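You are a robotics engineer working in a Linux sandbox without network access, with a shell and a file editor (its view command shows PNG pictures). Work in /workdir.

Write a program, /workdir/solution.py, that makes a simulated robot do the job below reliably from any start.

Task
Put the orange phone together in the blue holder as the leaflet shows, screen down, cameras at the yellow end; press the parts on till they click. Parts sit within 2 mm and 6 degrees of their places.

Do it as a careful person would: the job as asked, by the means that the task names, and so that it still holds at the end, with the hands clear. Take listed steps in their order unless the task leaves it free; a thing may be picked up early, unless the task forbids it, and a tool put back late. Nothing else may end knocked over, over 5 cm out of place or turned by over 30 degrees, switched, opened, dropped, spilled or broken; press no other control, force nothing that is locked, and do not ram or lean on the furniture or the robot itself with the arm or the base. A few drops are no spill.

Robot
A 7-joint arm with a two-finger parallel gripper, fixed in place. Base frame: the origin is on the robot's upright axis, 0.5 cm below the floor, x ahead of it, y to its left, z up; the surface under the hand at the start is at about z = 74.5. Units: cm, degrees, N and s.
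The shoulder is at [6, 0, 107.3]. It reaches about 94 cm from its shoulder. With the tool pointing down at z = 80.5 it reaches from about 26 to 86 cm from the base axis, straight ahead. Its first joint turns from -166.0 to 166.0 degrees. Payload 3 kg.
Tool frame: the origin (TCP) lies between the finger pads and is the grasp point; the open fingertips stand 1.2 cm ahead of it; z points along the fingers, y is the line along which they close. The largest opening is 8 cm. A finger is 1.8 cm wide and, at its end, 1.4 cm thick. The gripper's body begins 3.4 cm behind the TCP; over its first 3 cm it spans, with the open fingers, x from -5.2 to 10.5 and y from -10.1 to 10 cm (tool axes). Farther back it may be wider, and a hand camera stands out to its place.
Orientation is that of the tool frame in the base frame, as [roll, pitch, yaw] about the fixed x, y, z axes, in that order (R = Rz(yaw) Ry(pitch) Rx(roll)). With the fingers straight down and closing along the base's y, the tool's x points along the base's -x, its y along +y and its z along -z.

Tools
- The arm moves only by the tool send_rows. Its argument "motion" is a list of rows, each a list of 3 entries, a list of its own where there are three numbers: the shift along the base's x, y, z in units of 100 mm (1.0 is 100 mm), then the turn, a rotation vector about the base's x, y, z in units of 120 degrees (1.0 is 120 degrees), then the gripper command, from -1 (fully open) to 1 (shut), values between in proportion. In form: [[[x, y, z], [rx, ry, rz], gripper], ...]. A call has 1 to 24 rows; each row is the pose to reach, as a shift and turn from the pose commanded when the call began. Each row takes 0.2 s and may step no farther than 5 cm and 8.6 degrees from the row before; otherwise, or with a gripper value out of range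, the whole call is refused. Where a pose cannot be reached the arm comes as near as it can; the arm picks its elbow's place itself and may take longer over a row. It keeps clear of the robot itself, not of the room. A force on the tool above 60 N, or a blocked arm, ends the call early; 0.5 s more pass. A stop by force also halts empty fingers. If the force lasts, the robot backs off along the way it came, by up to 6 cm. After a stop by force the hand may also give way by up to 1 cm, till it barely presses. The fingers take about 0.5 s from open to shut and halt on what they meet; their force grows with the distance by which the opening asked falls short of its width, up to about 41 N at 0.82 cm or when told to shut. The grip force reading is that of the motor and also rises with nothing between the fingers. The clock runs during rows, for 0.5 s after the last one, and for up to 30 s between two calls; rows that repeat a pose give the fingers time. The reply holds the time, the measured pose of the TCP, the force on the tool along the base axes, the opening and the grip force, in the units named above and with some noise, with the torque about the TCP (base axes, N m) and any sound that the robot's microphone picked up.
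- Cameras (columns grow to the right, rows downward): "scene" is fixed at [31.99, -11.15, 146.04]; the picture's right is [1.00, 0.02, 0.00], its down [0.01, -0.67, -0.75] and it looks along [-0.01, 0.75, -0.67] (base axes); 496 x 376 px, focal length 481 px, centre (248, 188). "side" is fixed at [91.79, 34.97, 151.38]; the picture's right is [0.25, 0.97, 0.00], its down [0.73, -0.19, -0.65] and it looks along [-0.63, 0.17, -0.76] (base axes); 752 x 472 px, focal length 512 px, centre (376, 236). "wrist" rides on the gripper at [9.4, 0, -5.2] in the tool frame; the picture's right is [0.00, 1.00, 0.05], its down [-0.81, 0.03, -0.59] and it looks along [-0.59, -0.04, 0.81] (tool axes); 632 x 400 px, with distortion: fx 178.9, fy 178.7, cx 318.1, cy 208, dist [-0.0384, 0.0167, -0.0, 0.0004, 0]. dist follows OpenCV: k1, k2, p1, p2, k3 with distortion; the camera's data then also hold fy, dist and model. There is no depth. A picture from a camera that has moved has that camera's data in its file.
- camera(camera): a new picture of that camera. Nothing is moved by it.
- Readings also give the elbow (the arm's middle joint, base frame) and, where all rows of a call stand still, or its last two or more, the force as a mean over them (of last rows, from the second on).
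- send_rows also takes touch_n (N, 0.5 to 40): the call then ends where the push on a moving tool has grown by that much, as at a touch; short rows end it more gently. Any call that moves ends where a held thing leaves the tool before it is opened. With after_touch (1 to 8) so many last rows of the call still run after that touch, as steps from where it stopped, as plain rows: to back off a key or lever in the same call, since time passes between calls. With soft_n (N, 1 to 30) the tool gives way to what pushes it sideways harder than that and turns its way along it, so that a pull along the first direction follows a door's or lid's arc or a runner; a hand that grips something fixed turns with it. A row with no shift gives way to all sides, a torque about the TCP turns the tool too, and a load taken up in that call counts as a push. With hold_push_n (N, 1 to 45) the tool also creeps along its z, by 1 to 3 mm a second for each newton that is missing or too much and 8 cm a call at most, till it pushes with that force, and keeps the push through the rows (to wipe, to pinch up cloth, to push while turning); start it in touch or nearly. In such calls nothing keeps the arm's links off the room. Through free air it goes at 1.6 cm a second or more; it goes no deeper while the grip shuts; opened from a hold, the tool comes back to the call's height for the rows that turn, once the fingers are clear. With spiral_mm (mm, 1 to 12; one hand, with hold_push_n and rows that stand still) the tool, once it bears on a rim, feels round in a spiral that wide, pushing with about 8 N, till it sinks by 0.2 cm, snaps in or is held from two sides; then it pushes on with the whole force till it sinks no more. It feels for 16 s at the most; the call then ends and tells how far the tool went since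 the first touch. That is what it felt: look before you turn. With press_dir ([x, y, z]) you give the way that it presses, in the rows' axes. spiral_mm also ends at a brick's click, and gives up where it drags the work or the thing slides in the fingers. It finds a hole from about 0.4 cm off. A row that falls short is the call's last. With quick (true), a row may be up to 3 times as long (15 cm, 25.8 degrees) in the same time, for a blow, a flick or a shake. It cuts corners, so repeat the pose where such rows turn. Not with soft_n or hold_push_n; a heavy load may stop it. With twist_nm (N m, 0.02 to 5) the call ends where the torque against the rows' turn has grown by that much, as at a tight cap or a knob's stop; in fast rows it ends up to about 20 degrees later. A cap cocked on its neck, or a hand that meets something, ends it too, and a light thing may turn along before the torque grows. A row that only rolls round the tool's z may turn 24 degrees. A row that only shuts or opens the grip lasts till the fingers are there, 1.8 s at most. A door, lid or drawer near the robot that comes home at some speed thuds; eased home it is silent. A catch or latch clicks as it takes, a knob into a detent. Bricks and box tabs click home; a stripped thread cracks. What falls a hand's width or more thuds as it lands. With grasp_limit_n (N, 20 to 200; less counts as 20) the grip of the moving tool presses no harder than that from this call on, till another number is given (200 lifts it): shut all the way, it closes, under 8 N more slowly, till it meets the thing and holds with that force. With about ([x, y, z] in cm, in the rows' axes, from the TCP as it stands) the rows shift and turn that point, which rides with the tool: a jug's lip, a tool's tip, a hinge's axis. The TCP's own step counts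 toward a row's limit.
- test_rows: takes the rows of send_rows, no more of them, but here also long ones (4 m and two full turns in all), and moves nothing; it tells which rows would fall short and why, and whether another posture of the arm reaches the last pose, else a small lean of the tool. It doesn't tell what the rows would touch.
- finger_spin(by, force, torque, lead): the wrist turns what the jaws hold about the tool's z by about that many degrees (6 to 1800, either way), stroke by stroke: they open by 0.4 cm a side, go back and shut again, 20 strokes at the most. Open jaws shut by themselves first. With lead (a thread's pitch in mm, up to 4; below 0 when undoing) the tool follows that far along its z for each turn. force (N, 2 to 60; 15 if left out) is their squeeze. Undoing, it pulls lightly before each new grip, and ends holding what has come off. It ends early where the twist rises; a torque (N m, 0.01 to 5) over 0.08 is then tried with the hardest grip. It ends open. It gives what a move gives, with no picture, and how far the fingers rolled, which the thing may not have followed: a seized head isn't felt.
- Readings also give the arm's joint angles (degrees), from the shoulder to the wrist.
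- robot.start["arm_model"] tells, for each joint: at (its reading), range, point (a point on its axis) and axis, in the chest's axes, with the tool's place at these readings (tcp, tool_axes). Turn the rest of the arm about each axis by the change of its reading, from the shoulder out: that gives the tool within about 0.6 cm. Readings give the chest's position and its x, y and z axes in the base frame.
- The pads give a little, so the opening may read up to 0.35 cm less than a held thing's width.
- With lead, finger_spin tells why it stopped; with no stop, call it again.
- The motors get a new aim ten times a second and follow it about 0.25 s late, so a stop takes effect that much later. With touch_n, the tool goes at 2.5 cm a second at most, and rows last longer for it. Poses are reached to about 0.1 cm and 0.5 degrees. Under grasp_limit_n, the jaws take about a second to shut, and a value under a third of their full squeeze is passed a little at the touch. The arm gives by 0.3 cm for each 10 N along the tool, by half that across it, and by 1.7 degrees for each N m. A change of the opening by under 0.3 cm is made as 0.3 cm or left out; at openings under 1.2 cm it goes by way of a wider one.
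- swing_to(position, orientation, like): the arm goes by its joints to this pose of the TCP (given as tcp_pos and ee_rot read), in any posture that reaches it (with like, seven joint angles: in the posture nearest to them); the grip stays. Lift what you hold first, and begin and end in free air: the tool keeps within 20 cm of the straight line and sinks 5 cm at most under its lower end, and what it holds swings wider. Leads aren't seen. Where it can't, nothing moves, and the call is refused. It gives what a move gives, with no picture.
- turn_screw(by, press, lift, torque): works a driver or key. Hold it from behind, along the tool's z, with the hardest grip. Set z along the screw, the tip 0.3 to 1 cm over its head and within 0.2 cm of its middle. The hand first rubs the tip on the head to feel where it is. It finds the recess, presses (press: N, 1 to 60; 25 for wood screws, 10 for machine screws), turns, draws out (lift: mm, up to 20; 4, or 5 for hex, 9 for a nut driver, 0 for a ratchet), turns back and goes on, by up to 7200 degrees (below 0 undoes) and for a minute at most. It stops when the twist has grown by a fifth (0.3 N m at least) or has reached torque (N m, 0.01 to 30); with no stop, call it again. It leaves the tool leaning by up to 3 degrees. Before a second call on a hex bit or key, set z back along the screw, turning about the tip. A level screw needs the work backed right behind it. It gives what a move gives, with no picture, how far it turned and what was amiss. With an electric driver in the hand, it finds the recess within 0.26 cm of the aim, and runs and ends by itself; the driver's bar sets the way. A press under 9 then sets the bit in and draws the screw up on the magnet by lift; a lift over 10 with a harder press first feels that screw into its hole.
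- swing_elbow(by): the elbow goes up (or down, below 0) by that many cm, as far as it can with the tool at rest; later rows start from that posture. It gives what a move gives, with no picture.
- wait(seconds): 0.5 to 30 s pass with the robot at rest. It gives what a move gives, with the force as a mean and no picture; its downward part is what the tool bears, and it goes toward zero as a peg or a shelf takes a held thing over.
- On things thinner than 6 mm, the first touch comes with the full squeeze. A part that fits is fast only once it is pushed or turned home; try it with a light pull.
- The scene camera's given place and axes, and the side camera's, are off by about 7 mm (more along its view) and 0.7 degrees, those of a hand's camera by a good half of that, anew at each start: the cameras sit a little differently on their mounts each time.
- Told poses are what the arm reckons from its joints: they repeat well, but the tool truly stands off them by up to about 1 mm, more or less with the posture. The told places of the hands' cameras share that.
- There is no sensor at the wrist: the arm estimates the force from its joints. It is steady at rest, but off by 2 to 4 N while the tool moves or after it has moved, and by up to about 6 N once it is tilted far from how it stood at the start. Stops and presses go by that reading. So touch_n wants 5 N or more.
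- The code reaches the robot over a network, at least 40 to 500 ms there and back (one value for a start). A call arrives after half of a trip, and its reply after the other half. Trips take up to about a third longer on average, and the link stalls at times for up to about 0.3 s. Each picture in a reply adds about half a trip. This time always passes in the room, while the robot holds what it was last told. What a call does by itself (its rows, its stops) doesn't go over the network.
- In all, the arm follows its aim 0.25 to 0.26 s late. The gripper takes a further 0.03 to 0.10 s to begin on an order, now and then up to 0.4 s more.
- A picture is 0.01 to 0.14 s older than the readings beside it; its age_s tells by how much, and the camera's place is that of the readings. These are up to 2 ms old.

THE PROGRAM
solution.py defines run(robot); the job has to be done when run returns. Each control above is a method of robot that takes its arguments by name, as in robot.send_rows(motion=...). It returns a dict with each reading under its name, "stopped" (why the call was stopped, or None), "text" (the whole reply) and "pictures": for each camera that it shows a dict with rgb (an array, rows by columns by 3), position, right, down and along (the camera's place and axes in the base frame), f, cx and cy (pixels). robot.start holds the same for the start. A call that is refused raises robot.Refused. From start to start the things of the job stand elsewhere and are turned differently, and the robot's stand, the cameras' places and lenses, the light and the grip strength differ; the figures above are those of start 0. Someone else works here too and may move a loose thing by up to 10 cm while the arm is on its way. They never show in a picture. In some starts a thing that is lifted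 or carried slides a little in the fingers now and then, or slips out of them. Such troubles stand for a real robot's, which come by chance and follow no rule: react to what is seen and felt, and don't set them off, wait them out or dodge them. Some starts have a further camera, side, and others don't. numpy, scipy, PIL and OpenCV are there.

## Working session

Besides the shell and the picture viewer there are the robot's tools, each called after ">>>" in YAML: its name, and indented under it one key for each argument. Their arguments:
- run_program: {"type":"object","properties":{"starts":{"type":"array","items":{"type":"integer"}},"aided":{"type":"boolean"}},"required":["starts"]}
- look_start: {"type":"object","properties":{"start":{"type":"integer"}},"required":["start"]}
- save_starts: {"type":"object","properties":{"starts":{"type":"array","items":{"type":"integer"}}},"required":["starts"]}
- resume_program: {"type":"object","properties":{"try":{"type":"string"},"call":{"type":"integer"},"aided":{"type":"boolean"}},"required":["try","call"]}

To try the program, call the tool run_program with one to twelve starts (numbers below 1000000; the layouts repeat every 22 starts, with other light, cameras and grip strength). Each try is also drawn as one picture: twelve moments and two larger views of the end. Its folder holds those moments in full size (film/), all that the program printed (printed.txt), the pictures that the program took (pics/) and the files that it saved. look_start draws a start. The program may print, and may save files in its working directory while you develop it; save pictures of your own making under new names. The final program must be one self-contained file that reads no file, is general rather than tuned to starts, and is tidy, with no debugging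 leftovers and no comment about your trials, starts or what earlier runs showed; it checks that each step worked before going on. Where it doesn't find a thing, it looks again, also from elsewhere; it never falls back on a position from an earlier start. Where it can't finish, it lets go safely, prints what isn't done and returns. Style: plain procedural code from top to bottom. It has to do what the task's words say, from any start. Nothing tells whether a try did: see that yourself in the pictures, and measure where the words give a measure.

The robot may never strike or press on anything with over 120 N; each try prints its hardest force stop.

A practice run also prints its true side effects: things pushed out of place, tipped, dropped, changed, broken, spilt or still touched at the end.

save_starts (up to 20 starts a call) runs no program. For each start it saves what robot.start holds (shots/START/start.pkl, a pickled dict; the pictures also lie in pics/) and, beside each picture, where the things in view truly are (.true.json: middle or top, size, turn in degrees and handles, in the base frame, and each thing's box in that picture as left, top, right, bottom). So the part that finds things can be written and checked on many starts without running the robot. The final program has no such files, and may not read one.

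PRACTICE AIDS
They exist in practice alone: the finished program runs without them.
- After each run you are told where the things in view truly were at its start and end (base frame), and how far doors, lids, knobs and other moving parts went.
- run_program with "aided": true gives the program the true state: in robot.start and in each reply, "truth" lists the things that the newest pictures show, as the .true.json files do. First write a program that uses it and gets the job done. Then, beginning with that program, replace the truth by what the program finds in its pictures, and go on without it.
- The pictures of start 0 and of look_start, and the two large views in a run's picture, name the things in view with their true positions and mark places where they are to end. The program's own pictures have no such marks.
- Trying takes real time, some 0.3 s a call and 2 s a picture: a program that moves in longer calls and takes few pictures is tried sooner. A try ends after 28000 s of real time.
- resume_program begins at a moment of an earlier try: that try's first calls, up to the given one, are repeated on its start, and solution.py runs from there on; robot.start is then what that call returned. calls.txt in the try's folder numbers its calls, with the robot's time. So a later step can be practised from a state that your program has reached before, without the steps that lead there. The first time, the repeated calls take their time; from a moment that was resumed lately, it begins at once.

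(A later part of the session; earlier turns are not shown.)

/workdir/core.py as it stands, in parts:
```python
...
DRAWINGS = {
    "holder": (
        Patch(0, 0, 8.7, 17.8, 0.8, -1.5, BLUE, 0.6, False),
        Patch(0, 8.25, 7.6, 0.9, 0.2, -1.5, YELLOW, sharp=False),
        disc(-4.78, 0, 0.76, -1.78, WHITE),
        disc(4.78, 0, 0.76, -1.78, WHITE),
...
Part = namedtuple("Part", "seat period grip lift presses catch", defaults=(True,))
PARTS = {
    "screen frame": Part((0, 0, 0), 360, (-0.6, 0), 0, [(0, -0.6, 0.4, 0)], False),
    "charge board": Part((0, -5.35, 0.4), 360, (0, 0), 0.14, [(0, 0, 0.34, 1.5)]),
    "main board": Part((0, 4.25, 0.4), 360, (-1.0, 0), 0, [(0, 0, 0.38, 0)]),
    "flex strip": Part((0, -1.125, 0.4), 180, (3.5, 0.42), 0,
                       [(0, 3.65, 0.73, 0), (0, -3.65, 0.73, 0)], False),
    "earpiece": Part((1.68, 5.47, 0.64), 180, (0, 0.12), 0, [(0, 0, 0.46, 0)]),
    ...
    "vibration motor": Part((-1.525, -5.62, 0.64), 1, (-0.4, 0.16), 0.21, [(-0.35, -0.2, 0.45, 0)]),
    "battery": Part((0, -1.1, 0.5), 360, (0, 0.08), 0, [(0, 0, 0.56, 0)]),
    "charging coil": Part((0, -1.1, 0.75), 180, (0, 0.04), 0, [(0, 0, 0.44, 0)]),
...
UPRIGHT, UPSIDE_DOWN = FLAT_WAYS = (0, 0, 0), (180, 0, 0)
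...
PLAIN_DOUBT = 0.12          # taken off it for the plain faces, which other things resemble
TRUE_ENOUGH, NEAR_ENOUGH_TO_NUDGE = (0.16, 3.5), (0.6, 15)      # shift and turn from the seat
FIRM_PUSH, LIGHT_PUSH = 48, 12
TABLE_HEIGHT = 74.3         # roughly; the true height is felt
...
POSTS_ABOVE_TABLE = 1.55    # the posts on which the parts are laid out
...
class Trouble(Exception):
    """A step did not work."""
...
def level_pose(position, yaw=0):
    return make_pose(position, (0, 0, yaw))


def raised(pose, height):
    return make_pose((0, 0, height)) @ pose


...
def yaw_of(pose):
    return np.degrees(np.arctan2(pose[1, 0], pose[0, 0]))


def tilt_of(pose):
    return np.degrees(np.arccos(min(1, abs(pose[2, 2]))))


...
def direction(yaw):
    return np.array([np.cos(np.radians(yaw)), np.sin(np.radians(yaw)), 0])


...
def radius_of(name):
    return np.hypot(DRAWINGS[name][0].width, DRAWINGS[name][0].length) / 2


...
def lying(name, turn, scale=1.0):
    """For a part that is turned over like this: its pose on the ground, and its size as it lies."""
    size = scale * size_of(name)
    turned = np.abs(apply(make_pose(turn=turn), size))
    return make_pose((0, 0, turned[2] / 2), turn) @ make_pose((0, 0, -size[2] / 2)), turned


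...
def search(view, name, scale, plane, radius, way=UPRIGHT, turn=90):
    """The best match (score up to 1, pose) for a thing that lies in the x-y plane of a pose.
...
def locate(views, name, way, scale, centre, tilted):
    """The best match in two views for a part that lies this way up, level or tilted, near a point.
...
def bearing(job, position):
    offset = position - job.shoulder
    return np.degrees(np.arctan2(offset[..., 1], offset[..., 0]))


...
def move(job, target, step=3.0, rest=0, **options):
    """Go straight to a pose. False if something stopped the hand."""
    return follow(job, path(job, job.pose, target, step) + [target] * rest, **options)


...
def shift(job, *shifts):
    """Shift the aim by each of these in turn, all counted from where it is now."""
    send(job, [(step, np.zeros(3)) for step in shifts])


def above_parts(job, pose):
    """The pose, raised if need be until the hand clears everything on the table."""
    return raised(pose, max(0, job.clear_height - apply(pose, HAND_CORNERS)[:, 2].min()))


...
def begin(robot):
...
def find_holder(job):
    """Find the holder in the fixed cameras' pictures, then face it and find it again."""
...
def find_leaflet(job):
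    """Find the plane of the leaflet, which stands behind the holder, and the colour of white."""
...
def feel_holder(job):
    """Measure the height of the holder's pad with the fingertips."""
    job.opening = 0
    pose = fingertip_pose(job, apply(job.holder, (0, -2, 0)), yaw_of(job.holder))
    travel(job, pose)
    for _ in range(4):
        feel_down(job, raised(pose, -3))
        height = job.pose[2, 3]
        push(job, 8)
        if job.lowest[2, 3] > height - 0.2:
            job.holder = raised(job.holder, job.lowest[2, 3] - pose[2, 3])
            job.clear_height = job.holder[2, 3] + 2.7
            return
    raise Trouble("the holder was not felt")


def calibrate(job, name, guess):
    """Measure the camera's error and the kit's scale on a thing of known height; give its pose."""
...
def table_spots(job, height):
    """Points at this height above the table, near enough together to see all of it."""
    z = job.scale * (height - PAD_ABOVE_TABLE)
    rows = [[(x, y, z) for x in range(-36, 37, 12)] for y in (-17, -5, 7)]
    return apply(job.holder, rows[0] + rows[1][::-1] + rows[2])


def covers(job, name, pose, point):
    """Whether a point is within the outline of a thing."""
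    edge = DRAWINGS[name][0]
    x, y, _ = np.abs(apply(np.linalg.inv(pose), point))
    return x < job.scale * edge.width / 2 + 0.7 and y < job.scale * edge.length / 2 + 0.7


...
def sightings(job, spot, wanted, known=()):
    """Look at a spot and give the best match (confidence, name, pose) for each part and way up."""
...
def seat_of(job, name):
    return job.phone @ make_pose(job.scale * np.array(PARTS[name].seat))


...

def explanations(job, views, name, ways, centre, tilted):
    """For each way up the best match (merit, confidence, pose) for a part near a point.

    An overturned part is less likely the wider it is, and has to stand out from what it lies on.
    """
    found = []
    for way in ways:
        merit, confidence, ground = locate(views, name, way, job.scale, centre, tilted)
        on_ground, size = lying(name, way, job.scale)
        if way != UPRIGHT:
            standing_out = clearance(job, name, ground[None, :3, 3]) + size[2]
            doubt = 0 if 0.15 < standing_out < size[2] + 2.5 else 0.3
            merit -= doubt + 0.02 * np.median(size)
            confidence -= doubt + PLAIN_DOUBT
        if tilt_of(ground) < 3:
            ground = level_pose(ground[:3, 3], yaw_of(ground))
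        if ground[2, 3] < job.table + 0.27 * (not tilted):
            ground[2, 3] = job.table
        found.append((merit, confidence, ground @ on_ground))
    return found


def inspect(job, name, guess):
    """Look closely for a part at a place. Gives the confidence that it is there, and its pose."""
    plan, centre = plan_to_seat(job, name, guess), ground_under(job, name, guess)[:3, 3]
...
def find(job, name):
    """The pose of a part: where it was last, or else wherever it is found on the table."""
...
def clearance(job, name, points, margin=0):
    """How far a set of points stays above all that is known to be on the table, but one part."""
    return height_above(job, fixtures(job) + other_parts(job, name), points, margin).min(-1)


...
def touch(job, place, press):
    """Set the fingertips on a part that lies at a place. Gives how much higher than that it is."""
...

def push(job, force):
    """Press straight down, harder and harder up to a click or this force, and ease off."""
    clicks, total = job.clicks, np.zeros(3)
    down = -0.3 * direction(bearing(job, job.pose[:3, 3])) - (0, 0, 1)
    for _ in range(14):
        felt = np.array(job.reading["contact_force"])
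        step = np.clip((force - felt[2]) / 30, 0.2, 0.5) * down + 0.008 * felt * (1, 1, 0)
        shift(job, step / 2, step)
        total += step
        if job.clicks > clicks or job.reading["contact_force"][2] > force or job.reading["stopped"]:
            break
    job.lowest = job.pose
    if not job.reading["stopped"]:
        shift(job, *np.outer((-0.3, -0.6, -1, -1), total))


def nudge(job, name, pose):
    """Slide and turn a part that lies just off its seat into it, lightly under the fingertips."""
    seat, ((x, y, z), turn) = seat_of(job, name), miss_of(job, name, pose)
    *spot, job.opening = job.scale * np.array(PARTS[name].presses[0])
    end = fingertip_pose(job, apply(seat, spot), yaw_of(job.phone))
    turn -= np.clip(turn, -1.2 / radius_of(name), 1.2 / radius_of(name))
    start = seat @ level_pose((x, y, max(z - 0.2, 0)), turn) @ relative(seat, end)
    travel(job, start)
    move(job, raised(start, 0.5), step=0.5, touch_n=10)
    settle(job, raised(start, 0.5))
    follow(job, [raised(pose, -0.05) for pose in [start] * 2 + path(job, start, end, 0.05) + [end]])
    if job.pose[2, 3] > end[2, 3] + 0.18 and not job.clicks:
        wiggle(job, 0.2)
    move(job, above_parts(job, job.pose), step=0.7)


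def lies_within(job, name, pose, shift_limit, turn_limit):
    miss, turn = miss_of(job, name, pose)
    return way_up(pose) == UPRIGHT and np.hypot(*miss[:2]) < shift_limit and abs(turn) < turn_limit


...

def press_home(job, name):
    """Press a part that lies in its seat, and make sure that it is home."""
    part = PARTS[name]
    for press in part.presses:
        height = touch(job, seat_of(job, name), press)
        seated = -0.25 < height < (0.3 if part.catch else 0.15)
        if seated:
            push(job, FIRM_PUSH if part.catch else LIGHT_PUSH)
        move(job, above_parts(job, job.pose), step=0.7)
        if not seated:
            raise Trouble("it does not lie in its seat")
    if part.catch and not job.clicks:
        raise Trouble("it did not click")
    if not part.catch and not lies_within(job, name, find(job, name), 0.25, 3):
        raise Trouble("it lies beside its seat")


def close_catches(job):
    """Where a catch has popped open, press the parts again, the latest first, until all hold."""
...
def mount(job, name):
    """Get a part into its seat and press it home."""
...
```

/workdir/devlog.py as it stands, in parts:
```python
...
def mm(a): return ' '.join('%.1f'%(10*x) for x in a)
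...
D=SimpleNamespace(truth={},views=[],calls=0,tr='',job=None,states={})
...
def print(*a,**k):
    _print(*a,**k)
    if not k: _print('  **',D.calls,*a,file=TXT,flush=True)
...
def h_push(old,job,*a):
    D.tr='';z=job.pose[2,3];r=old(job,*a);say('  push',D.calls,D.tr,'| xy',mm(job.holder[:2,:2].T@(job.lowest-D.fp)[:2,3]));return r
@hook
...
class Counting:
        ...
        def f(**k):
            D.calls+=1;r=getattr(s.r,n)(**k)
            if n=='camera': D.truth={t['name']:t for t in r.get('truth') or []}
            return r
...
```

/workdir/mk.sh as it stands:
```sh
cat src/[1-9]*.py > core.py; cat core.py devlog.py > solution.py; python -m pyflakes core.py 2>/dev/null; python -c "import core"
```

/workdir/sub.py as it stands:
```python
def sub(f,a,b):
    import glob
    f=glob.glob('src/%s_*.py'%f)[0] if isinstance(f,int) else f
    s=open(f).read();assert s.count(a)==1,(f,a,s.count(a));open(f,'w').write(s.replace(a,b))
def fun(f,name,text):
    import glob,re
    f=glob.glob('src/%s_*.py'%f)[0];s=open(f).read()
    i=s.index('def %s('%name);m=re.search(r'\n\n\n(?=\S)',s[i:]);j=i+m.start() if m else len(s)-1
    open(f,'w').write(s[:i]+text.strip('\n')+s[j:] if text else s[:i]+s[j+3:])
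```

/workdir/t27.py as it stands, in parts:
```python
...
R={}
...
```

```bash
cd /workdir && python - <<'E'
from sub import *
fun(6,'survey','''
def credit(sighting):
    """How far to trust a sighting: a small or plain drawing also fits bits of other parts."""
    confidence, name, _ = sighting
    plain = sum(patch.sharp for patch in DRAWINGS[name]) == 1
    return confidence + 0.03 * radius_of(name) - 2 * PLAIN_DOUBT * plain


def survey(job):
    """Look the table over and note where each part lies."""
    found = [sighting for spot in table_spots(job, POSTS_ABOVE_TABLE)
             for sighting in sightings(job, spot, [(name, UPRIGHT) for name in PARTS])]
    for confidence, name, pose in sorted(found, key=credit, reverse=True):
        taken = any(covers(job, *place, pose[:3, 3]) for place in job.places.items())
        if name not in job.places and not taken and confidence > 0.4:
            job.places[name] = pose
            job.posts[name] = level_pose((*pose[:2, 3], job.table + job.scale * POSTS_ABOVE_TABLE),
                                         yaw_of(pose))
''')
E
sh mk.sh; python - <<'E'
from t27 import *
import core
for k,(j,T,F) in R.items():
    it=iter([F]+[[]]*30);core.sightings=lambda *a:next(it);j.places={};j.posts={};core.survey(j)
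    print(k,[(n,j.places[n][:2,3].round(1)) for n in PARTS if np.linalg.norm(j.places[n][:2,3]-T[n])>1],end=' ')
E
grep -h -E '^  loc.*~' runs/0{2,3}*/log.txt | python -c "
import sys,re
for l in sys.stdin:
    t=int(re.search(r'tilt (\d+)',l)[1]);m=re.findall(r'([UD])~([-\d.]+)/([-\d.]+)',l);b=max(m,key=lambda x:float(x[1]))
    if 8<t<172 and t!=90 and float(b[2])>.58 and ' T[' in l: print(b,l[l.index('('):].strip()[:110])
" | head -50
```

```text
('U', '1.46', '0.80') (46.93 55.53 75.77) -47.8 tilt 17   T[46.9, 55.4] -47/17 z[74.2, 78.2]
('U', '1.52', '0.86') (46.91 55.49 75.83) -47.6 tilt 17   T[46.9, 55.4] -47/17 z[74.2, 78.2]
('U', '1.50', '0.85') (51.03 54.61 75.11) -48.5 tilt 16   T[51.0, 54.6] -48/16 z[74.3, 76.8]
('U', '1.05', '0.73') (55.59 39.08 76.39) 30.2 tilt 10   T[55.7, 39.0] -59/0 z[76.4, 76.9]
('U', '1.33', '0.79') (60.95 30.19 76.42) 1.0 tilt 13   T[61.1, 30.1] 121/0 z[76.4, 76.8]
('U', '1.17', '0.85') (39.71 47.11 75.26) -59.3 tilt 32   T[39.5, 47.2] 120/34 z[74.2, 77.0]Traceback (most recent call last):
  File "<stdin>", line 4, in <module>
  File "/workdir/core.py", line 1055, in survey
    for confidence, name, pose in sorted(found, key=credit, reverse=True):
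                                  ~~~~~~^^^^^^^^^^^^^^^^^^^^^^^^^^^^^^^^^
  File "/workdir/core.py", line 1046, in credit
    confidence, name, _ = sighting
    ^^^^^^^^^^^^^^^^^^^
ValueError: too many values to unpack (expected 3)
```

```bash
cd /workdir && cat src/3_geom.py | grep -A2 'def tilt_of'; python - <<'E'
from sub import *
fun(7,'explanations','''
def explanations(job, views, name, ways, centre, tilted):
    """For each way up the best match (merit, confidence, pose) for a part near a point.

    A part is less likely to lie tilted the steeper it is, and overturned the wider it is.
    If it is overturned, it also has to stand out from what it lies on.
    """
    found = []
    for way in ways:
        merit, confidence, ground = locate(views, name, way, job.scale, centre, tilted)
        on_ground, size = lying(name, way, job.scale)
        doubt = 0.002 * tilt_of(ground)
        if way != UPRIGHT:
            standing_out = clearance(job, name, ground[None, :3, 3]) + size[2]
            doubt += 0 if 0.15 < standing_out < size[2] + 2.5 else 0.3
            merit -= 0.02 * np.median(size)
            confidence -= PLAIN_DOUBT
        if tilt_of(ground) < 3:
            ground = level_pose(ground[:3, 3], yaw_of(ground))
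        if ground[2, 3] < job.table + 0.27 * (not tilted):
            ground[2, 3] = job.table
        found.append((merit - doubt, confidence - doubt, ground @ on_ground))
    return found
''')
sub(2,'FIRM_PUSH, LIGHT_PUSH = 48, 12','FIRM_PUSH, LIGHT_PUSH = 48, 28')
sub(2,'[(0, 3.65, 0.73, 0), (0, -3.65, 0.73, 0)], False)','[(0, -3.65, 0.73, 0), (0, 3.65, 0.73, 0)], False)')
sub(2,'''    "battery": Part((0, -1.1, 0.5), 360, (0, 0.08), 0, [(0, 0, 0.56, 0)]),''','''    "battery": Part((0, -1.1, 0.5), 360, (0, 0.08), 0,     # the loose strip under it is pressed first
                    [(0, -3.67, 0.63, 0), (0, 3.63, 0.63, 0), (0, 0, 0.56, 0)]),''')
s=open('src/7_work.py').read();print(s.count('presses[0]'));open('src/7_work.py','w').write(s.replace('presses[0]','presses[-1]'))
E
sh mk.sh; python - <<'E'
from t27 import *
import core
for k,(j,T,F) in R.items():
    it=iter([[f[:3] for f in F]]+[[]]*30);core.sightings=lambda *a:next(it);j.places={};j.posts={};core.survey(j)
    print(k,[(n,j.places[n][:2,3].round(1)) for n in PARTS if np.linalg.norm(j.places[n][:2,3]-T[n])>1],end=' ')
E
. ./f.sh; echo; sec 035:54 battery
```

```text
def tilt_of(pose):
    return np.degrees(np.arccos(min(1, abs(pose[2, 2]))))

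2
27 [] 30 [('large camera', array([55.8, 39.2])), ('loudspeaker', array([51. , 36.3]))] 33 [] 38 [] 39 [] 40 [] 43 [] 45 [] 46 [] 48 [] 50 [] 51 [] 54 [] 56 [] 58 [] 63 [] 64 [] 
== battery call 574 t 802.4
  phone 69 0.6 -0.1 0.20 share 0.56
  loc 70  U1.53/0.79 D0.52/0.50 (42.00 73.28 75.10) -101.2 tilt 0  
  take 589 off 0.0 -0.8 -0.2 open 5.69/5.79 lean 9 wrist 15
  letgo 593 -0.8 0.2 0.0 [-0.1, 0.3, 1.6]
   gf [(6.91, 0.0), (6.91, 0.1)]
  phone 71 0.0 -0.1 -0.01 share 0.54
  loc 72  U1.51/0.77 D0.51/0.49 (41.48 39.09 73.49) -54.2 tilt 0  
  take 609 off -0.0 -0.3 -0.2 open 5.10/5.19 lean 0 wrist -12
  hand 73  | 0.64 y0.2 r0.3 | 0.62 y0.5 r0.2 (52.43 50.66 77.61) -53.5 
  letgo 618 0.3 0.5 0.1 [0.1, 1.3, 5.6]
   gf [(6.19, 0.1), (6.19, 0.0)]
  phone 74 0.2 -0.1 -0.29 share 0.45
  seat battery: 1.49/0.75 -0.0 0.6 -0.4 1.0
  touch 627 0.6 lean 0
    ! 630 ['heard: snap'] (52.45 50.65 77.99) -144.3
    ! 631 ['heard: pop'] (52.43 50.62 78.06) -144.2
  push 631  11/1:0.4 18/2:0.3 26/-0:-0.1 2/1:0.6 | xy 0.1 0.3
  touch 634 0.5 lean 0
    ! 637 ['heard: snap'] (52.43 50.65 77.91) -144.0
  push 638  11/-0:0.4 18/1:0.5 26/1:-0.9 3/-0:0.3 | xy -0.0 0.2
  ** 639 re-pressed battery 0
```

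```bash
cd /workdir && python - <<'E'
from sub import *
fun(7,'push','''
def push(job, force):
    """Press down harder and harder, to just past a click or to this force, and ease off.

    Gives how far the fingertips sank.
    """
    clicks, height, total = job.clicks, job.pose[2, 3], np.zeros(3)
    down = -0.3 * direction(bearing(job, job.pose[:3, 3])) - (0, 0, 1)
    for _ in range(14):
        felt, clicked = np.array(job.reading["contact_force"]), job.clicks > clicks
        step = np.clip((force - felt[2]) / 30, 0.2, 0.5) * down + 0.008 * felt * (1, 1, 0)
        shift(job, step / 2, step)
        total += step
        if clicked or job.reading["contact_force"][2] > force or job.reading["stopped"]:
            break
    sunk = height - job.pose[2, 3]
    if not job.reading["stopped"]:
        shift(job, *np.outer((-0.3, -0.6, -1, -1), total))
    return sunk
''')
sub(6,'''        height = job.pose[2, 3]
        push(job, 8)
        if job.lowest[2, 3] > height - 0.2:
            job.holder = raised(job.holder, job.lowest[2, 3] - pose[2, 3])
''','''        height = job.pose[2, 3] - pose[2, 3]
        sunk = push(job, 8)
        if sunk < 0.2:
            job.holder = raised(job.holder, height - sunk)
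''')
fun(7,'press_home','''
def is_seen_in_seat(job, name):
    return lies_within(job, name, find(job, name), 0.25, 3)


def press_home(job, name):
    """Press a part that lies in its seat, and make sure that it is home."""
    part = PARTS[name]
    for press in part.presses:
        height = touch(job, seat_of(job, name), press)
        seated = -0.25 < height < 0.3
        if seated:
            height -= push(job, FIRM_PUSH if part.catch else LIGHT_PUSH)
        move(job, above_parts(job, job.pose), step=0.7)
        if not seated or (height > 0.12 and not part.catch):
            raise Trouble("it does not lie in its seat")
    if part.catch and not job.clicks:
        raise Trouble("it did not click")
    if not part.catch and not is_seen_in_seat(job, name):
        raise Trouble("it lies beside its seat")
''')
fun(7,'run','''
def assemble(job):
    """Put the parts in, in the order of the leaflet."""
    for name in PARTS:
        if name == "battery" and not is_seen_in_seat(job, "flex strip"):
            job.mounted.remove("flex strip")
            mount(job, "flex strip")
        mount(job, name)
        if name == "screen frame":
            job.phone = calibrate(job, name, job.phone)
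        close_catches(job)
    if job.catches < sum(part.catch for part in PARTS.values()):
        raise Trouble("a catch has popped open and did not take again")


def run(robot):
    job = begin(robot)
    try:
        find_holder(job)
        find_leaflet(job)
        feel_holder(job)
        job.phone = job.holder = calibrate(job, "holder", job.holder)
        survey(job)
        assemble(job)
    except (Trouble, robot.Refused) as trouble:
        missing = [name for name in PARTS if name not in job.mounted]
        print(f"Not done: {trouble}. Parts not in the phone: {', '.join(missing) or 'none'}.")
    move(job, raised(job.pose, 10))
''')
sub('devlog.py',",'| xy',mm(job.holder[:2,:2].T@(job.lowest-D.fp)[:2,3]))",")")
E
sh mk.sh; python -c "import solution"
```

```text
(no output)
```

>>> run_program:
  starts: [66,67,69,71,74,75,77,79,81]

```text
start 66: the program ran to its end; ended at 1459 s after 1049 calls; force stops 0; side effects: none; picture: runs/040_start66/film.png
truly, at the start (base frame, cm): screen frame middle [27.0, 75.8, 76.6], turned 157.0 degrees; orange flex strip middle [51.1, 50.2, 76.4], turned -69.0 degrees; green main board middle [53.8, 58.1, 76.2], turned 125.0 degrees; blue charge board middle [44.6, 54.4, 76.4], turned 123.0 degrees; black earpiece middle [58.2, 47.9, 76.3], turned -71.0 degrees; silver memory module middle [48.0, 43.3, 76.2], turned 104.0 degrees; copper heat spreader middle [62.0, 37.6, 76.2], turned 129.0 degrees; large black camera middle [55.1, 40.1, 76.4], turned -81.0 degrees; small gold camera middle [52.8, 45.0, 76.4], turned 104.0 degrees; round vibration motor middle [56.9, 35.4, 76.3], turned -69.0 degrees; white loudspeaker middle [60.6, 42.1, 76.3], turned -63.0 degrees; yellow-edged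 battery middle [16.3, 82.6, 76.5], turned 158.0 degrees; charging coil middle [13.9, 73.4, 76.4], turned -13.0 degrees; orange back shell middle [5.0, 79.5, 76.6], turned 176.0 degrees; lens cover middle [49.6, 37.8, 76.3], turned 98.0 degrees; round fingerprint reader middle [51.5, 33.2, 76.3], turned -69.0 degrees
truly, at the end (base frame, cm): screen frame middle [36.2, 66.1, 77.3], turned -37.0 degrees; orange flex strip middle [35.5, 65.1, 77.6], turned -37.0 degrees; green main board middle [38.9, 69.7, 77.4], turned -37.0 degrees; blue charge board middle [32.8, 61.5, 77.5], turned -37.0 degrees; silver memory module middle [39.7, 68.4, 77.7], turned 145.0 degrees; copper heat spreader middle [37.6, 69.9, 77.7], turned 144.0 degrees; large black camera middle [38.2, 71.8, 77.8], turned -36.0 degrees; white loudspeaker middle [33.9, 60.3, 77.8], turned -36.0 degrees; yellow-edged battery middle [35.5, 65.1, 77.6], turned -37.0 degrees; charging coil middle [35.5, 65.1, 77.8], turned -36.0 degrees; orange back shell middle [36.2, 66.1, 77.7], turned -37.0 degrees; lens cover middle [38.8, 71.3, 78.5], turned 142.0 degrees; round fingerprint reader middle [37.8, 68.2, 78.4], turned -50.0 degrees; leaflet middle [54.2, 86.3, 87.2], turned -43.0 degrees; housing parts rest middle [15.5, 78.1, 75.8], turned -15.0 degrees; module rest middle [52.9, 45.8, 75.3], turned -69.0 degrees
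flex strip: it lies beside its seat
re-pressed battery -1

start 67: the program ran to its end; ended at 1201 s after 778 calls; force stops 0; side effects: none; picture: runs/040_start67/film.png
truly, at the start (base frame, cm): screen frame middle [64.8, 5.9, 75.2], turned -82.0 degrees; orange flex strip middle [51.4, 39.6, 75.1], turned 99.0 degrees; green main board middle [47.6, 32.5, 75.0], turned -108.0 degrees; blue charge board middle [57.1, 34.7, 75.1], turned 101.0 degrees; black earpiece middle [44.8, 43.7, 75.0], turned 99.0 degrees; silver memory module middle [43.9, 48.9, 75.0], turned 99.0 degrees; copper heat spreader middle [43.1, 53.9, 74.9], turned -81.0 degrees; large black camera middle [54.8, 56.2, 75.1], turned 111.0 degrees; small gold camera middle [49.7, 49.9, 75.1], turned 99.0 degrees; round vibration motor middle [48.8, 55.1, 75.0], turned 99.0 degrees; white loudspeaker middle [56.4, 45.6, 75.0], turned 99.0 degrees; yellow-edged battery middle [62.0, -6.1, 75.1], turned 98.0 degrees; charging coil middle [71.3, -5.4, 75.0], turned -71.0 degrees; orange back shell middle [67.3, -15.5, 75.2], turned -79.0 degrees; lens cover middle [55.5, 51.4, 75.0], turned 116.0 degrees; round fingerprint reader middle [50.7, 44.7, 75.0], turned -75.0 degrees
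truly, at the end (base frame, cm): screen frame middle [65.3, 21.9, 75.8], turned -89.0 degrees; orange flex strip middle [64.2, 21.9, 76.2], turned 91.0 degrees; green main board middle [69.6, 21.9, 76.0], turned -89.0 degrees; blue charge board middle [59.9, 21.8, 76.1], turned -89.0 degrees; black earpiece middle [70.9, 20.3, 76.3], turned 91.0 degrees; silver memory module middle [69.2, 20.5, 76.3], turned 91.0 degrees; copper heat spreader middle [69.1, 23.0, 76.2], turned -87.0 degrees; large black camera middle [70.8, 23.7, 76.4], turned 91.0 degrees; small gold camera middle [70.9, 22.1, 76.4], turned 91.0 degrees; round vibration motor middle [59.6, 23.3, 76.3], turned 47.0 degrees; white loudspeaker middle [59.7, 20.2, 76.3], turned 91.0 degrees; yellow-edged battery middle [64.2, 21.8, 76.2], turned -88.0 degrees; charging coil middle [64.2, 21.8, 76.4], turned -89.0 degrees; orange back shell middle [65.3, 21.9, 76.3], turned -89.0 degrees; lens cover middle [70.8, 23.0, 77.0], turned 91.0 degrees; round fingerprint reader middle [67.9, 21.9, 77.0], turned -117.0 degrees
battery: it is not in the fingers

start 69: the program ran to its end; ended at 1320 s after 828 calls; force stops 0; side effects: none; picture: runs/040_start69/film.png
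truly, at the start (base frame, cm): screen frame middle [30.6, 70.3, 75.3], turned -66.0 degrees; orange flex strip middle [62.1, 44.2, 75.5], turned 150.0 degrees; green main board middle [60.7, 52.3, 75.3], turned 120.0 degrees; blue charge board middle [54.6, 46.1, 75.4], turned -37.0 degrees; black earpiece middle [70.4, 44.2, 75.4], turned 138.0 degrees; silver memory module middle [74.5, 40.0, 75.3], turned -44.0 degrees; copper heat spreader middle [78.9, 35.8, 75.3], turned 118.0 degrees; large black camera middle [66.3, 40.1, 75.4], turned -46.0 degrees; small gold camera middle [70.2, 27.4, 75.4], turned -68.0 degrees; round vibration motor middle [74.5, 31.6, 75.4], turned -46.0 degrees; white loudspeaker middle [62.3, 36.5, 75.4], turned 135.0 degrees; yellow-edged battery middle [29.5, 79.3, 75.2], turned -59.0 degrees; charging coil middle [21.8, 74.7, 75.1], turned 118.0 degrees; orange back shell middle [20.1, 84.2, 75.3], turned 136.0 degrees; lens cover middle [66.0, 31.5, 75.4], turned -50.0 degrees; round fingerprint reader middle [70.4, 35.8, 75.3], turned -59.0 degrees
truly, at the end (base frame, cm): screen frame middle [47.3, 60.7, 75.9], turned -51.0 degrees; orange flex strip middle [46.5, 60.1, 76.2], turned 129.0 degrees; green main board middle [50.4, 63.2, 76.0], turned -51.0 degrees; blue charge board middle [43.5, 57.6, 76.1], turned -51.0 degrees; black earpiece middle [52.3, 62.7, 76.3], turned 129.0 degrees; silver memory module middle [50.9, 61.9, 76.3], turned -51.0 degrees; copper heat spreader middle [49.4, 63.7, 76.2], turned 128.0 degrees; large black camera middle [50.3, 65.1, 76.4], turned -52.0 degrees; small gold camera middle [51.2, 64.0, 76.4], turned -53.0 degrees; round vibration motor middle [42.4, 58.5, 76.3], turned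 -36.0 degrees; white loudspeaker middle [44.2, 56.3, 76.3], turned 130.0 degrees; yellow-edged battery middle [46.5, 60.1, 76.2], turned -52.0 degrees; charging coil middle [46.5, 60.1, 76.4], turned 128.0 degrees; orange back shell middle [47.3, 60.7, 76.3], turned -51.0 degrees; lens cover middle [50.7, 64.6, 76.9], turned -51.0 degrees; round fingerprint reader middle [49.2, 62.2, 76.9], turned -46.0 degrees
re-pressed battery 0

start 71: the program ran to its end; ended at 1165 s after 750 calls; force stops 0; side effects: none; picture: runs/040_start71/film.png
truly, at the start (base frame, cm): screen frame middle [68.2, 10.4, 75.1], turned -99.0 degrees; orange flex strip middle [55.1, -18.6, 75.0], turned -72.0 degrees; green main board middle [57.8, -10.6, 74.8], turned -71.0 degrees; blue charge board middle [48.2, -13.6, 74.9], turned -82.0 degrees; black earpiece middle [62.9, -22.0, 74.9], turned 113.0 degrees; silver memory module middle [64.8, -27.6, 74.8], turned 98.0 degrees; copper heat spreader middle [66.2, -33.0, 74.8], turned -72.0 degrees; large black camera middle [60.6, -35.1, 74.9], turned 141.0 degrees; small gold camera middle [54.3, -36.4, 74.9], turned 124.0 degrees; round vibration motor middle [56.6, -23.7, 74.9], turned 84.0 degrees; white loudspeaker middle [51.1, -26.2, 74.9], turned -71.0 degrees; yellow-edged battery middle [73.6, 19.1, 75.0], turned -73.0 degrees; charging coil middle [65.0, 20.5, 74.9], turned 81.0 degrees; orange back shell middle [69.5, 30.2, 75.0], turned 68.0 degrees; lens cover middle [52.8, -31.0, 74.8], turned 102.0 degrees; round fingerprint reader middle [58.5, -29.6, 74.8], turned 91.0 degrees
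truly, at the end (base frame, cm): screen frame middle [67.6, 0.5, 75.7], turned -100.0 degrees; orange flex strip middle [66.5, 0.7, 76.0], turned -100.0 degrees; green main board middle [71.6, -0.3, 75.8], turned -100.0 degrees; blue charge board middle [62.5, 1.4, 75.9], turned -100.0 degrees; silver memory module middle [70.9, -1.5, 76.1], turned 80.0 degrees; copper heat spreader middle [71.3, 0.9, 76.0], turned -100.0 degrees; large black camera middle [73.1, 1.2, 76.2], turned 171.0 degrees; white loudspeaker middle [61.9, 0.0, 76.1], turned -100.0 degrees; yellow-edged battery middle [66.5, 0.7, 76.0], turned -100.0 degrees; charging coil middle [66.5, 0.7, 76.2], turned 80.0 degrees; orange back shell middle [67.6, 0.5, 76.1], turned -100.0 degrees; lens cover middle [72.9, 0.5, 76.7], turned 80.0 degrees; round fingerprint reader middle [70.0, 0.1, 76.7], turned 118.0 degrees; leaflet middle [96.8, 5.0, 85.8], turned -101.0 degrees; housing parts rest middle [69.8, 20.0, 74.3], turned -99.0 degrees; module rest middle [56.7, -23.4, 73.9], turned -72.0 degrees

start 74: the program ran to its end; ended at 22 s after 11 calls; force stops 0; side effects: none; picture: runs/040_start74/film.png
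truly, at the start (base frame, cm): screen frame middle [23.2, 64.9, 76.6], turned 101.0 degrees; orange flex strip middle [53.1, 43.4, 76.7], turned -59.0 degrees; green main board middle [53.9, 51.0, 76.5], turned -47.0 degrees; blue charge board middle [45.9, 46.2, 76.6], turned 109.0 degrees; black earpiece middle [60.5, 41.9, 76.6], turned -59.0 degrees; silver memory module middle [63.3, 37.6, 76.5], turned -56.0 degrees; copper heat spreader middle [66.3, 32.9, 76.5], turned -77.0 degrees; large black camera middle [55.7, 39.0, 76.6], turned -59.0 degrees; white loudspeaker middle [51.0, 36.1, 76.6], turned -59.0 degrees; yellow-edged battery middle [25.8, 74.1, 76.5], turned 87.0 degrees; charging coil middle [17.4, 71.2, 76.4], turned -83.0 degrees; orange back shell middle [18.1, 81.8, 76.5], turned 93.0 degrees; lens cover middle [54.1, 31.4, 76.6], turned -31.0 degrees; module rest middle [55.5, 39.4, 75.5], turned -59.0 degrees
truly, at the end (base frame, cm): screen frame middle [23.2, 64.9, 76.6], turned 101.0 degrees; orange flex strip middle [53.1, 43.4, 76.7], turned -59.0 degrees; green main board middle [53.9, 51.0, 76.5], turned -47.0 degrees; blue charge board middle [45.9, 46.2, 76.6], turned 109.0 degrees; black earpiece middle [60.5, 41.9, 76.6], turned -59.0 degrees; silver memory module middle [63.3, 37.6, 76.5], turned -56.0 degrees; copper heat spreader middle [66.3, 32.9, 76.5], turned -77.0 degrees; large black camera middle [55.7, 39.0, 76.6], turned -59.0 degrees; small gold camera middle [56.6, 27.0, 76.6], turned 110.0 degrees; round vibration motor middle [61.1, 30.1, 76.6], turned 121.0 degrees; white loudspeaker middle [51.0, 36.1, 76.6], turned -59.0 degrees; yellow-edged battery middle [25.8, 74.1, 76.5], turned 87.0 degrees;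 charging coil middle [17.4, 71.2, 76.4], turned -83.0 degrees; orange back shell middle [18.1, 81.8, 76.5], turned 93.0 degrees; lens cover middle [54.1, 31.4, 76.6], turned -31.0 degrees; round fingerprint reader middle [58.5, 34.3, 76.6], turned 110.0 degrees
Not done: the holder was not found. Parts not in the phone: screen frame, charge board, main board, flex strip, earpiece, memory module, heat spreader, large camera, small camera, loudspeaker, vibration motor, battery, charging coil, back shell, fingerprint reader, lens cover.

start 75: the program ran to its end; ended at 1100 s after 802 calls; force stops 0; side effects: none; picture: runs/040_start75/film.png
truly, at the start (base frame, cm): screen frame middle [15.0, 69.7, 75.6], turned 138.0 degrees; orange flex strip middle [43.8, 57.9, 75.4], turned -40.0 degrees; green main board middle [42.1, 65.3, 75.2], turned 144.0 degrees; blue charge board middle [36.6, 59.1, 75.3], turned 144.0 degrees; black earpiece middle [51.3, 58.7, 75.3], turned -40.0 degrees; silver memory module middle [44.5, 50.6, 75.2], turned 131.0 degrees; copper heat spreader middle [59.6, 51.8, 75.2], turned -40.0 degrees; large black camera middle [47.8, 54.6, 75.4], turned -40.0 degrees; small gold camera middle [52.0, 51.1, 75.4], turned -40.0 degrees; round vibration motor middle [56.1, 47.4, 75.3], turned -11.0 degrees; white loudspeaker middle [55.4, 54.8, 75.3], turned 145.0 degrees; yellow-edged battery middle [9.7, 78.3, 75.5], turned -33.0 degrees; charging coil middle [3.7, 70.7, 75.4], turned 146.0 degrees; orange back shell middle [-1.8, 82.1, 75.5], turned -24.0 degrees; lens cover middle [48.7, 46.7, 75.3], turned 122.0 degrees; round fingerprint reader middle [52.6, 43.2, 75.2], turned 146.0 degrees
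truly, at the end (base frame, cm): screen frame middle [30.5, 70.6, 76.2], turned -38.0 degrees; orange flex strip middle [29.8, 69.7, 76.6], turned -38.0 degrees; green main board middle [33.3, 74.2, 76.4], turned -38.0 degrees; blue charge board middle [27.0, 66.1, 76.5], turned -38.0 degrees; black earpiece middle [35.5, 74.2, 76.7], turned -38.0 degrees; silver memory module middle [34.2, 72.9, 76.7], turned 142.0 degrees; copper heat spreader middle [32.1, 74.5, 76.7], turned -38.0 degrees; large black camera middle [32.7, 76.4, 76.8], turned -38.0 degrees; small gold camera middle [34.0, 75.3, 76.8], turned -38.0 degrees; round vibration motor middle [25.6, 66.9, 76.7], turned -9.0 degrees; white loudspeaker middle [28.2, 64.9, 76.8], turned 143.0 degrees; yellow-edged battery middle [29.8, 69.7, 76.6], turned -38.0 degrees; charging coil middle [29.8, 69.7, 76.8], turned 142.0 degrees; orange back shell middle [30.5, 70.6, 76.7], turned -38.0 degrees; lens cover middle [33.3, 75.9, 77.4], turned 141.0 degrees; round fingerprint reader middle [32.2, 72.7, 77.4], turned 156.0 degrees

start 77: the program ran to its end; ended at 1036 s after 760 calls; force stops 0; side effects: none; picture: runs/040_start77/film.png
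truly, at the start (base frame, cm): screen frame middle [76.1, 10.5, 75.8], turned -63.0 degrees; orange flex strip middle [40.2, 66.8, 75.7], turned -106.0 degrees; green main board middle [42.2, 73.7, 75.5], turned -85.0 degrees; blue charge board middle [32.8, 70.5, 75.6], turned -63.0 degrees; black earpiece middle [45.9, 62.8, 75.6], turned 76.0 degrees; silver memory module middle [47.5, 57.6, 75.5], turned -68.0 degrees; copper heat spreader middle [49.5, 52.3, 75.5], turned 115.0 degrees; large black camera middle [37.4, 49.3, 75.7], turned 126.0 degrees; small gold camera middle [40.0, 60.8, 75.7], turned 104.0 degrees; round vibration motor middle [43.6, 50.8, 75.6], turned -101.0 degrees; white loudspeaker middle [34.7, 59.4, 75.6], turned -75.0 degrees; yellow-edged battery middle [76.0, 22.2, 75.6], turned 146.0 degrees; charging coil middle [66.4, 17.2, 75.6], turned 89.0 degrees; orange back shell middle [67.0, 30.6, 75.7], turned 119.0 degrees; lens cover middle [36.4, 53.9, 75.6], turned 111.0 degrees; round fingerprint reader middle [42.0, 55.9, 75.5], turned 93.0 degrees
truly, at the end (base frame, cm): screen frame middle [56.7, 39.0, 76.4], turned -60.0 degrees; orange flex strip middle [55.7, 38.4, 76.8], turned -60.0 degrees; green main board middle [60.6, 41.3, 76.6], turned -60.0 degrees; blue charge board middle [51.7, 36.1, 76.7], turned -60.0 degrees; black earpiece middle [62.6, 40.4, 76.9], turned 120.0 degrees; silver memory module middle [60.9, 39.7, 76.9], turned -60.0 degrees; copper heat spreader middle [59.6, 42.1, 76.8], turned 121.0 degrees; large black camera middle [60.8, 43.5, 77.0], turned 120.0 degrees; small gold camera middle [61.6, 42.1, 77.0], turned 31.0 degrees; round vibration motor middle [50.7, 37.4, 76.9], turned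 -124.0 degrees; white loudspeaker middle [52.3, 34.5, 76.9], turned -59.0 degrees; yellow-edged battery middle [55.7, 38.4, 76.8], turned -59.0 degrees; charging coil middle [55.7, 38.4, 77.0], turned 120.0 degrees; orange back shell middle [56.7, 39.0, 76.9], turned -59.0 degrees; lens cover middle [61.2, 42.9, 77.6], turned 120.0 degrees; round fingerprint reader middle [59.0, 40.4, 77.6], turned 74.0 degrees

start 79: the program ran to its end; ended at 1178 s after 813 calls; force stops 1, the hardest at 60 N; side effects: none; picture: runs/040_start79/film.png
truly, at the start (base frame, cm): screen frame middle [31.8, 69.0, 75.7], turned 11.0 degrees; orange flex strip middle [52.7, 46.4, 75.6], turned -28.0 degrees; green main board middle [50.1, 53.6, 75.4], turned 155.0 degrees; blue charge board middle [45.3, 45.5, 75.5], turned -27.0 degrees; black earpiece middle [59.8, 48.7, 75.5], turned -28.0 degrees; silver memory module middle [64.4, 46.3, 75.4], turned -28.0 degrees; copper heat spreader middle [68.6, 43.6, 75.4], turned 142.0 degrees; large black camera middle [57.2, 44.0, 75.6], turned -28.0 degrees; small gold camera middle [63.9, 34.6, 75.6], turned -38.0 degrees; round vibration motor middle [61.7, 41.4, 75.5], turned -31.0 degrees; white loudspeaker middle [55.2, 39.4, 75.5], turned 146.0 degrees; yellow-edged battery middle [23.5, 78.4, 75.6], turned -25.0 degrees; charging coil middle [19.8, 69.4, 75.5], turned -40.0 degrees; orange back shell middle [11.4, 76.1, 75.6], turned -13.0 degrees; lens cover middle [59.1, 36.8, 75.5], turned -44.0 degrees; round fingerprint reader middle [66.4, 39.2, 75.5], turned 126.0 degrees
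truly, at the end (base frame, cm): screen frame middle [42.1, 62.8, 76.3], turned -50.0 degrees; orange flex strip middle [41.3, 62.1, 76.6], turned -50.0 degrees; green main board middle [45.5, 65.7, 76.5], turned -50.0 degrees; blue charge board middle [38.0, 59.3, 76.6], turned -50.0 degrees; silver memory module middle [46.0, 64.2, 76.7], turned -50.0 degrees; copper heat spreader middle [44.3, 66.2, 76.7], turned 129.0 degrees; white loudspeaker middle [38.8, 57.9, 76.8], turned 130.0 degrees; yellow-edged battery middle [41.3, 62.1, 76.6], turned -50.0 degrees; charging coil middle [41.3, 62.1, 76.8], turned -49.0 degrees; orange back shell middle [42.1, 62.8, 76.7], turned -50.0 degrees; lens cover middle [45.8, 67.2, 77.5], turned -51.0 degrees; round fingerprint reader middle [44.1, 64.5, 77.4], turned 122.0 degrees; leaflet middle [60.9, 81.0, 86.5], turned -57.0 degrees; housing parts rest middle [21.6, 74.5, 74.9], turned -19.0 degrees; module rest middle [56.8, 44.2, 74.4], turned -28.0 degrees

start 81: the program ran to its end; ended at 1179 s after 820 calls; force stops 0; side effects: none; picture: runs/040_start81/film.png
truly, at the start (base frame, cm): screen frame middle [25.8, 69.5, 75.2], turned -29.0 degrees; orange flex strip middle [48.9, 47.9, 75.1], turned -33.0 degrees; green main board middle [46.8, 55.0, 74.9], turned 120.0 degrees; blue charge board middle [41.0, 46.9, 75.0], turned -23.0 degrees; black earpiece middle [56.3, 50.1, 75.0], turned -6.0 degrees; silver memory module middle [61.5, 47.0, 74.9], turned 171.0 degrees; copper heat spreader middle [65.9, 44.0, 74.9], turned 120.0 degrees; large black camera middle [53.3, 45.0, 75.0], turned -33.0 degrees; small gold camera middle [57.8, 42.1, 75.0], turned -33.0 degrees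; round vibration motor middle [62.3, 39.2, 74.9], turned -33.0 degrees; white loudspeaker middle [50.1, 40.1, 75.0], turned -33.0 degrees; yellow-edged battery middle [22.2, 80.0, 75.1], turned -44.0 degrees; charging coil middle [17.1, 71.5, 75.0], turned -9.0 degrees; orange back shell middle [11.9, 81.7, 75.2], turned 148.0 degrees; lens cover middle [54.6, 37.5, 74.9], turned 136.0 degrees; round fingerprint reader middle [59.1, 34.3, 74.9], turned -33.0 degrees
truly, at the end (base frame, cm): screen frame middle [42.3, 69.2, 75.8], turned -46.0 degrees; orange flex strip middle [41.5, 68.4, 76.2], turned -46.0 degrees; green main board middle [45.5, 72.2, 76.0], turned -45.0 degrees; blue charge board middle [38.4, 65.3, 76.1], turned -46.0 degrees; silver memory module middle [46.1, 70.8, 76.3], turned 136.0 degrees; copper heat spreader middle [44.3, 72.6, 76.2], turned 135.0 degrees; large black camera middle [45.1, 74.3, 76.4], turned -47.0 degrees; white loudspeaker middle [39.3, 64.0, 76.3], turned -45.0 degrees; yellow-edged battery middle [41.5, 68.4, 76.2], turned -46.0 degrees; charging coil middle [41.5, 68.4, 76.4], turned -46.0 degrees; orange back shell middle [42.3, 69.2, 76.3], turned -46.0 degrees; lens cover middle [45.7, 73.8, 77.0], turned 134.0 degrees; round fingerprint reader middle [44.2, 70.9, 77.0], turned -21.0 degrees; leaflet middle [56.4, 87.4, 87.1], turned -62.0 degrees; housing parts rest middle [19.5, 76.0, 74.4], turned -34.0 degrees; module rest middle [52.9, 45.3, 73.9], turned -33.0 degrees
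```

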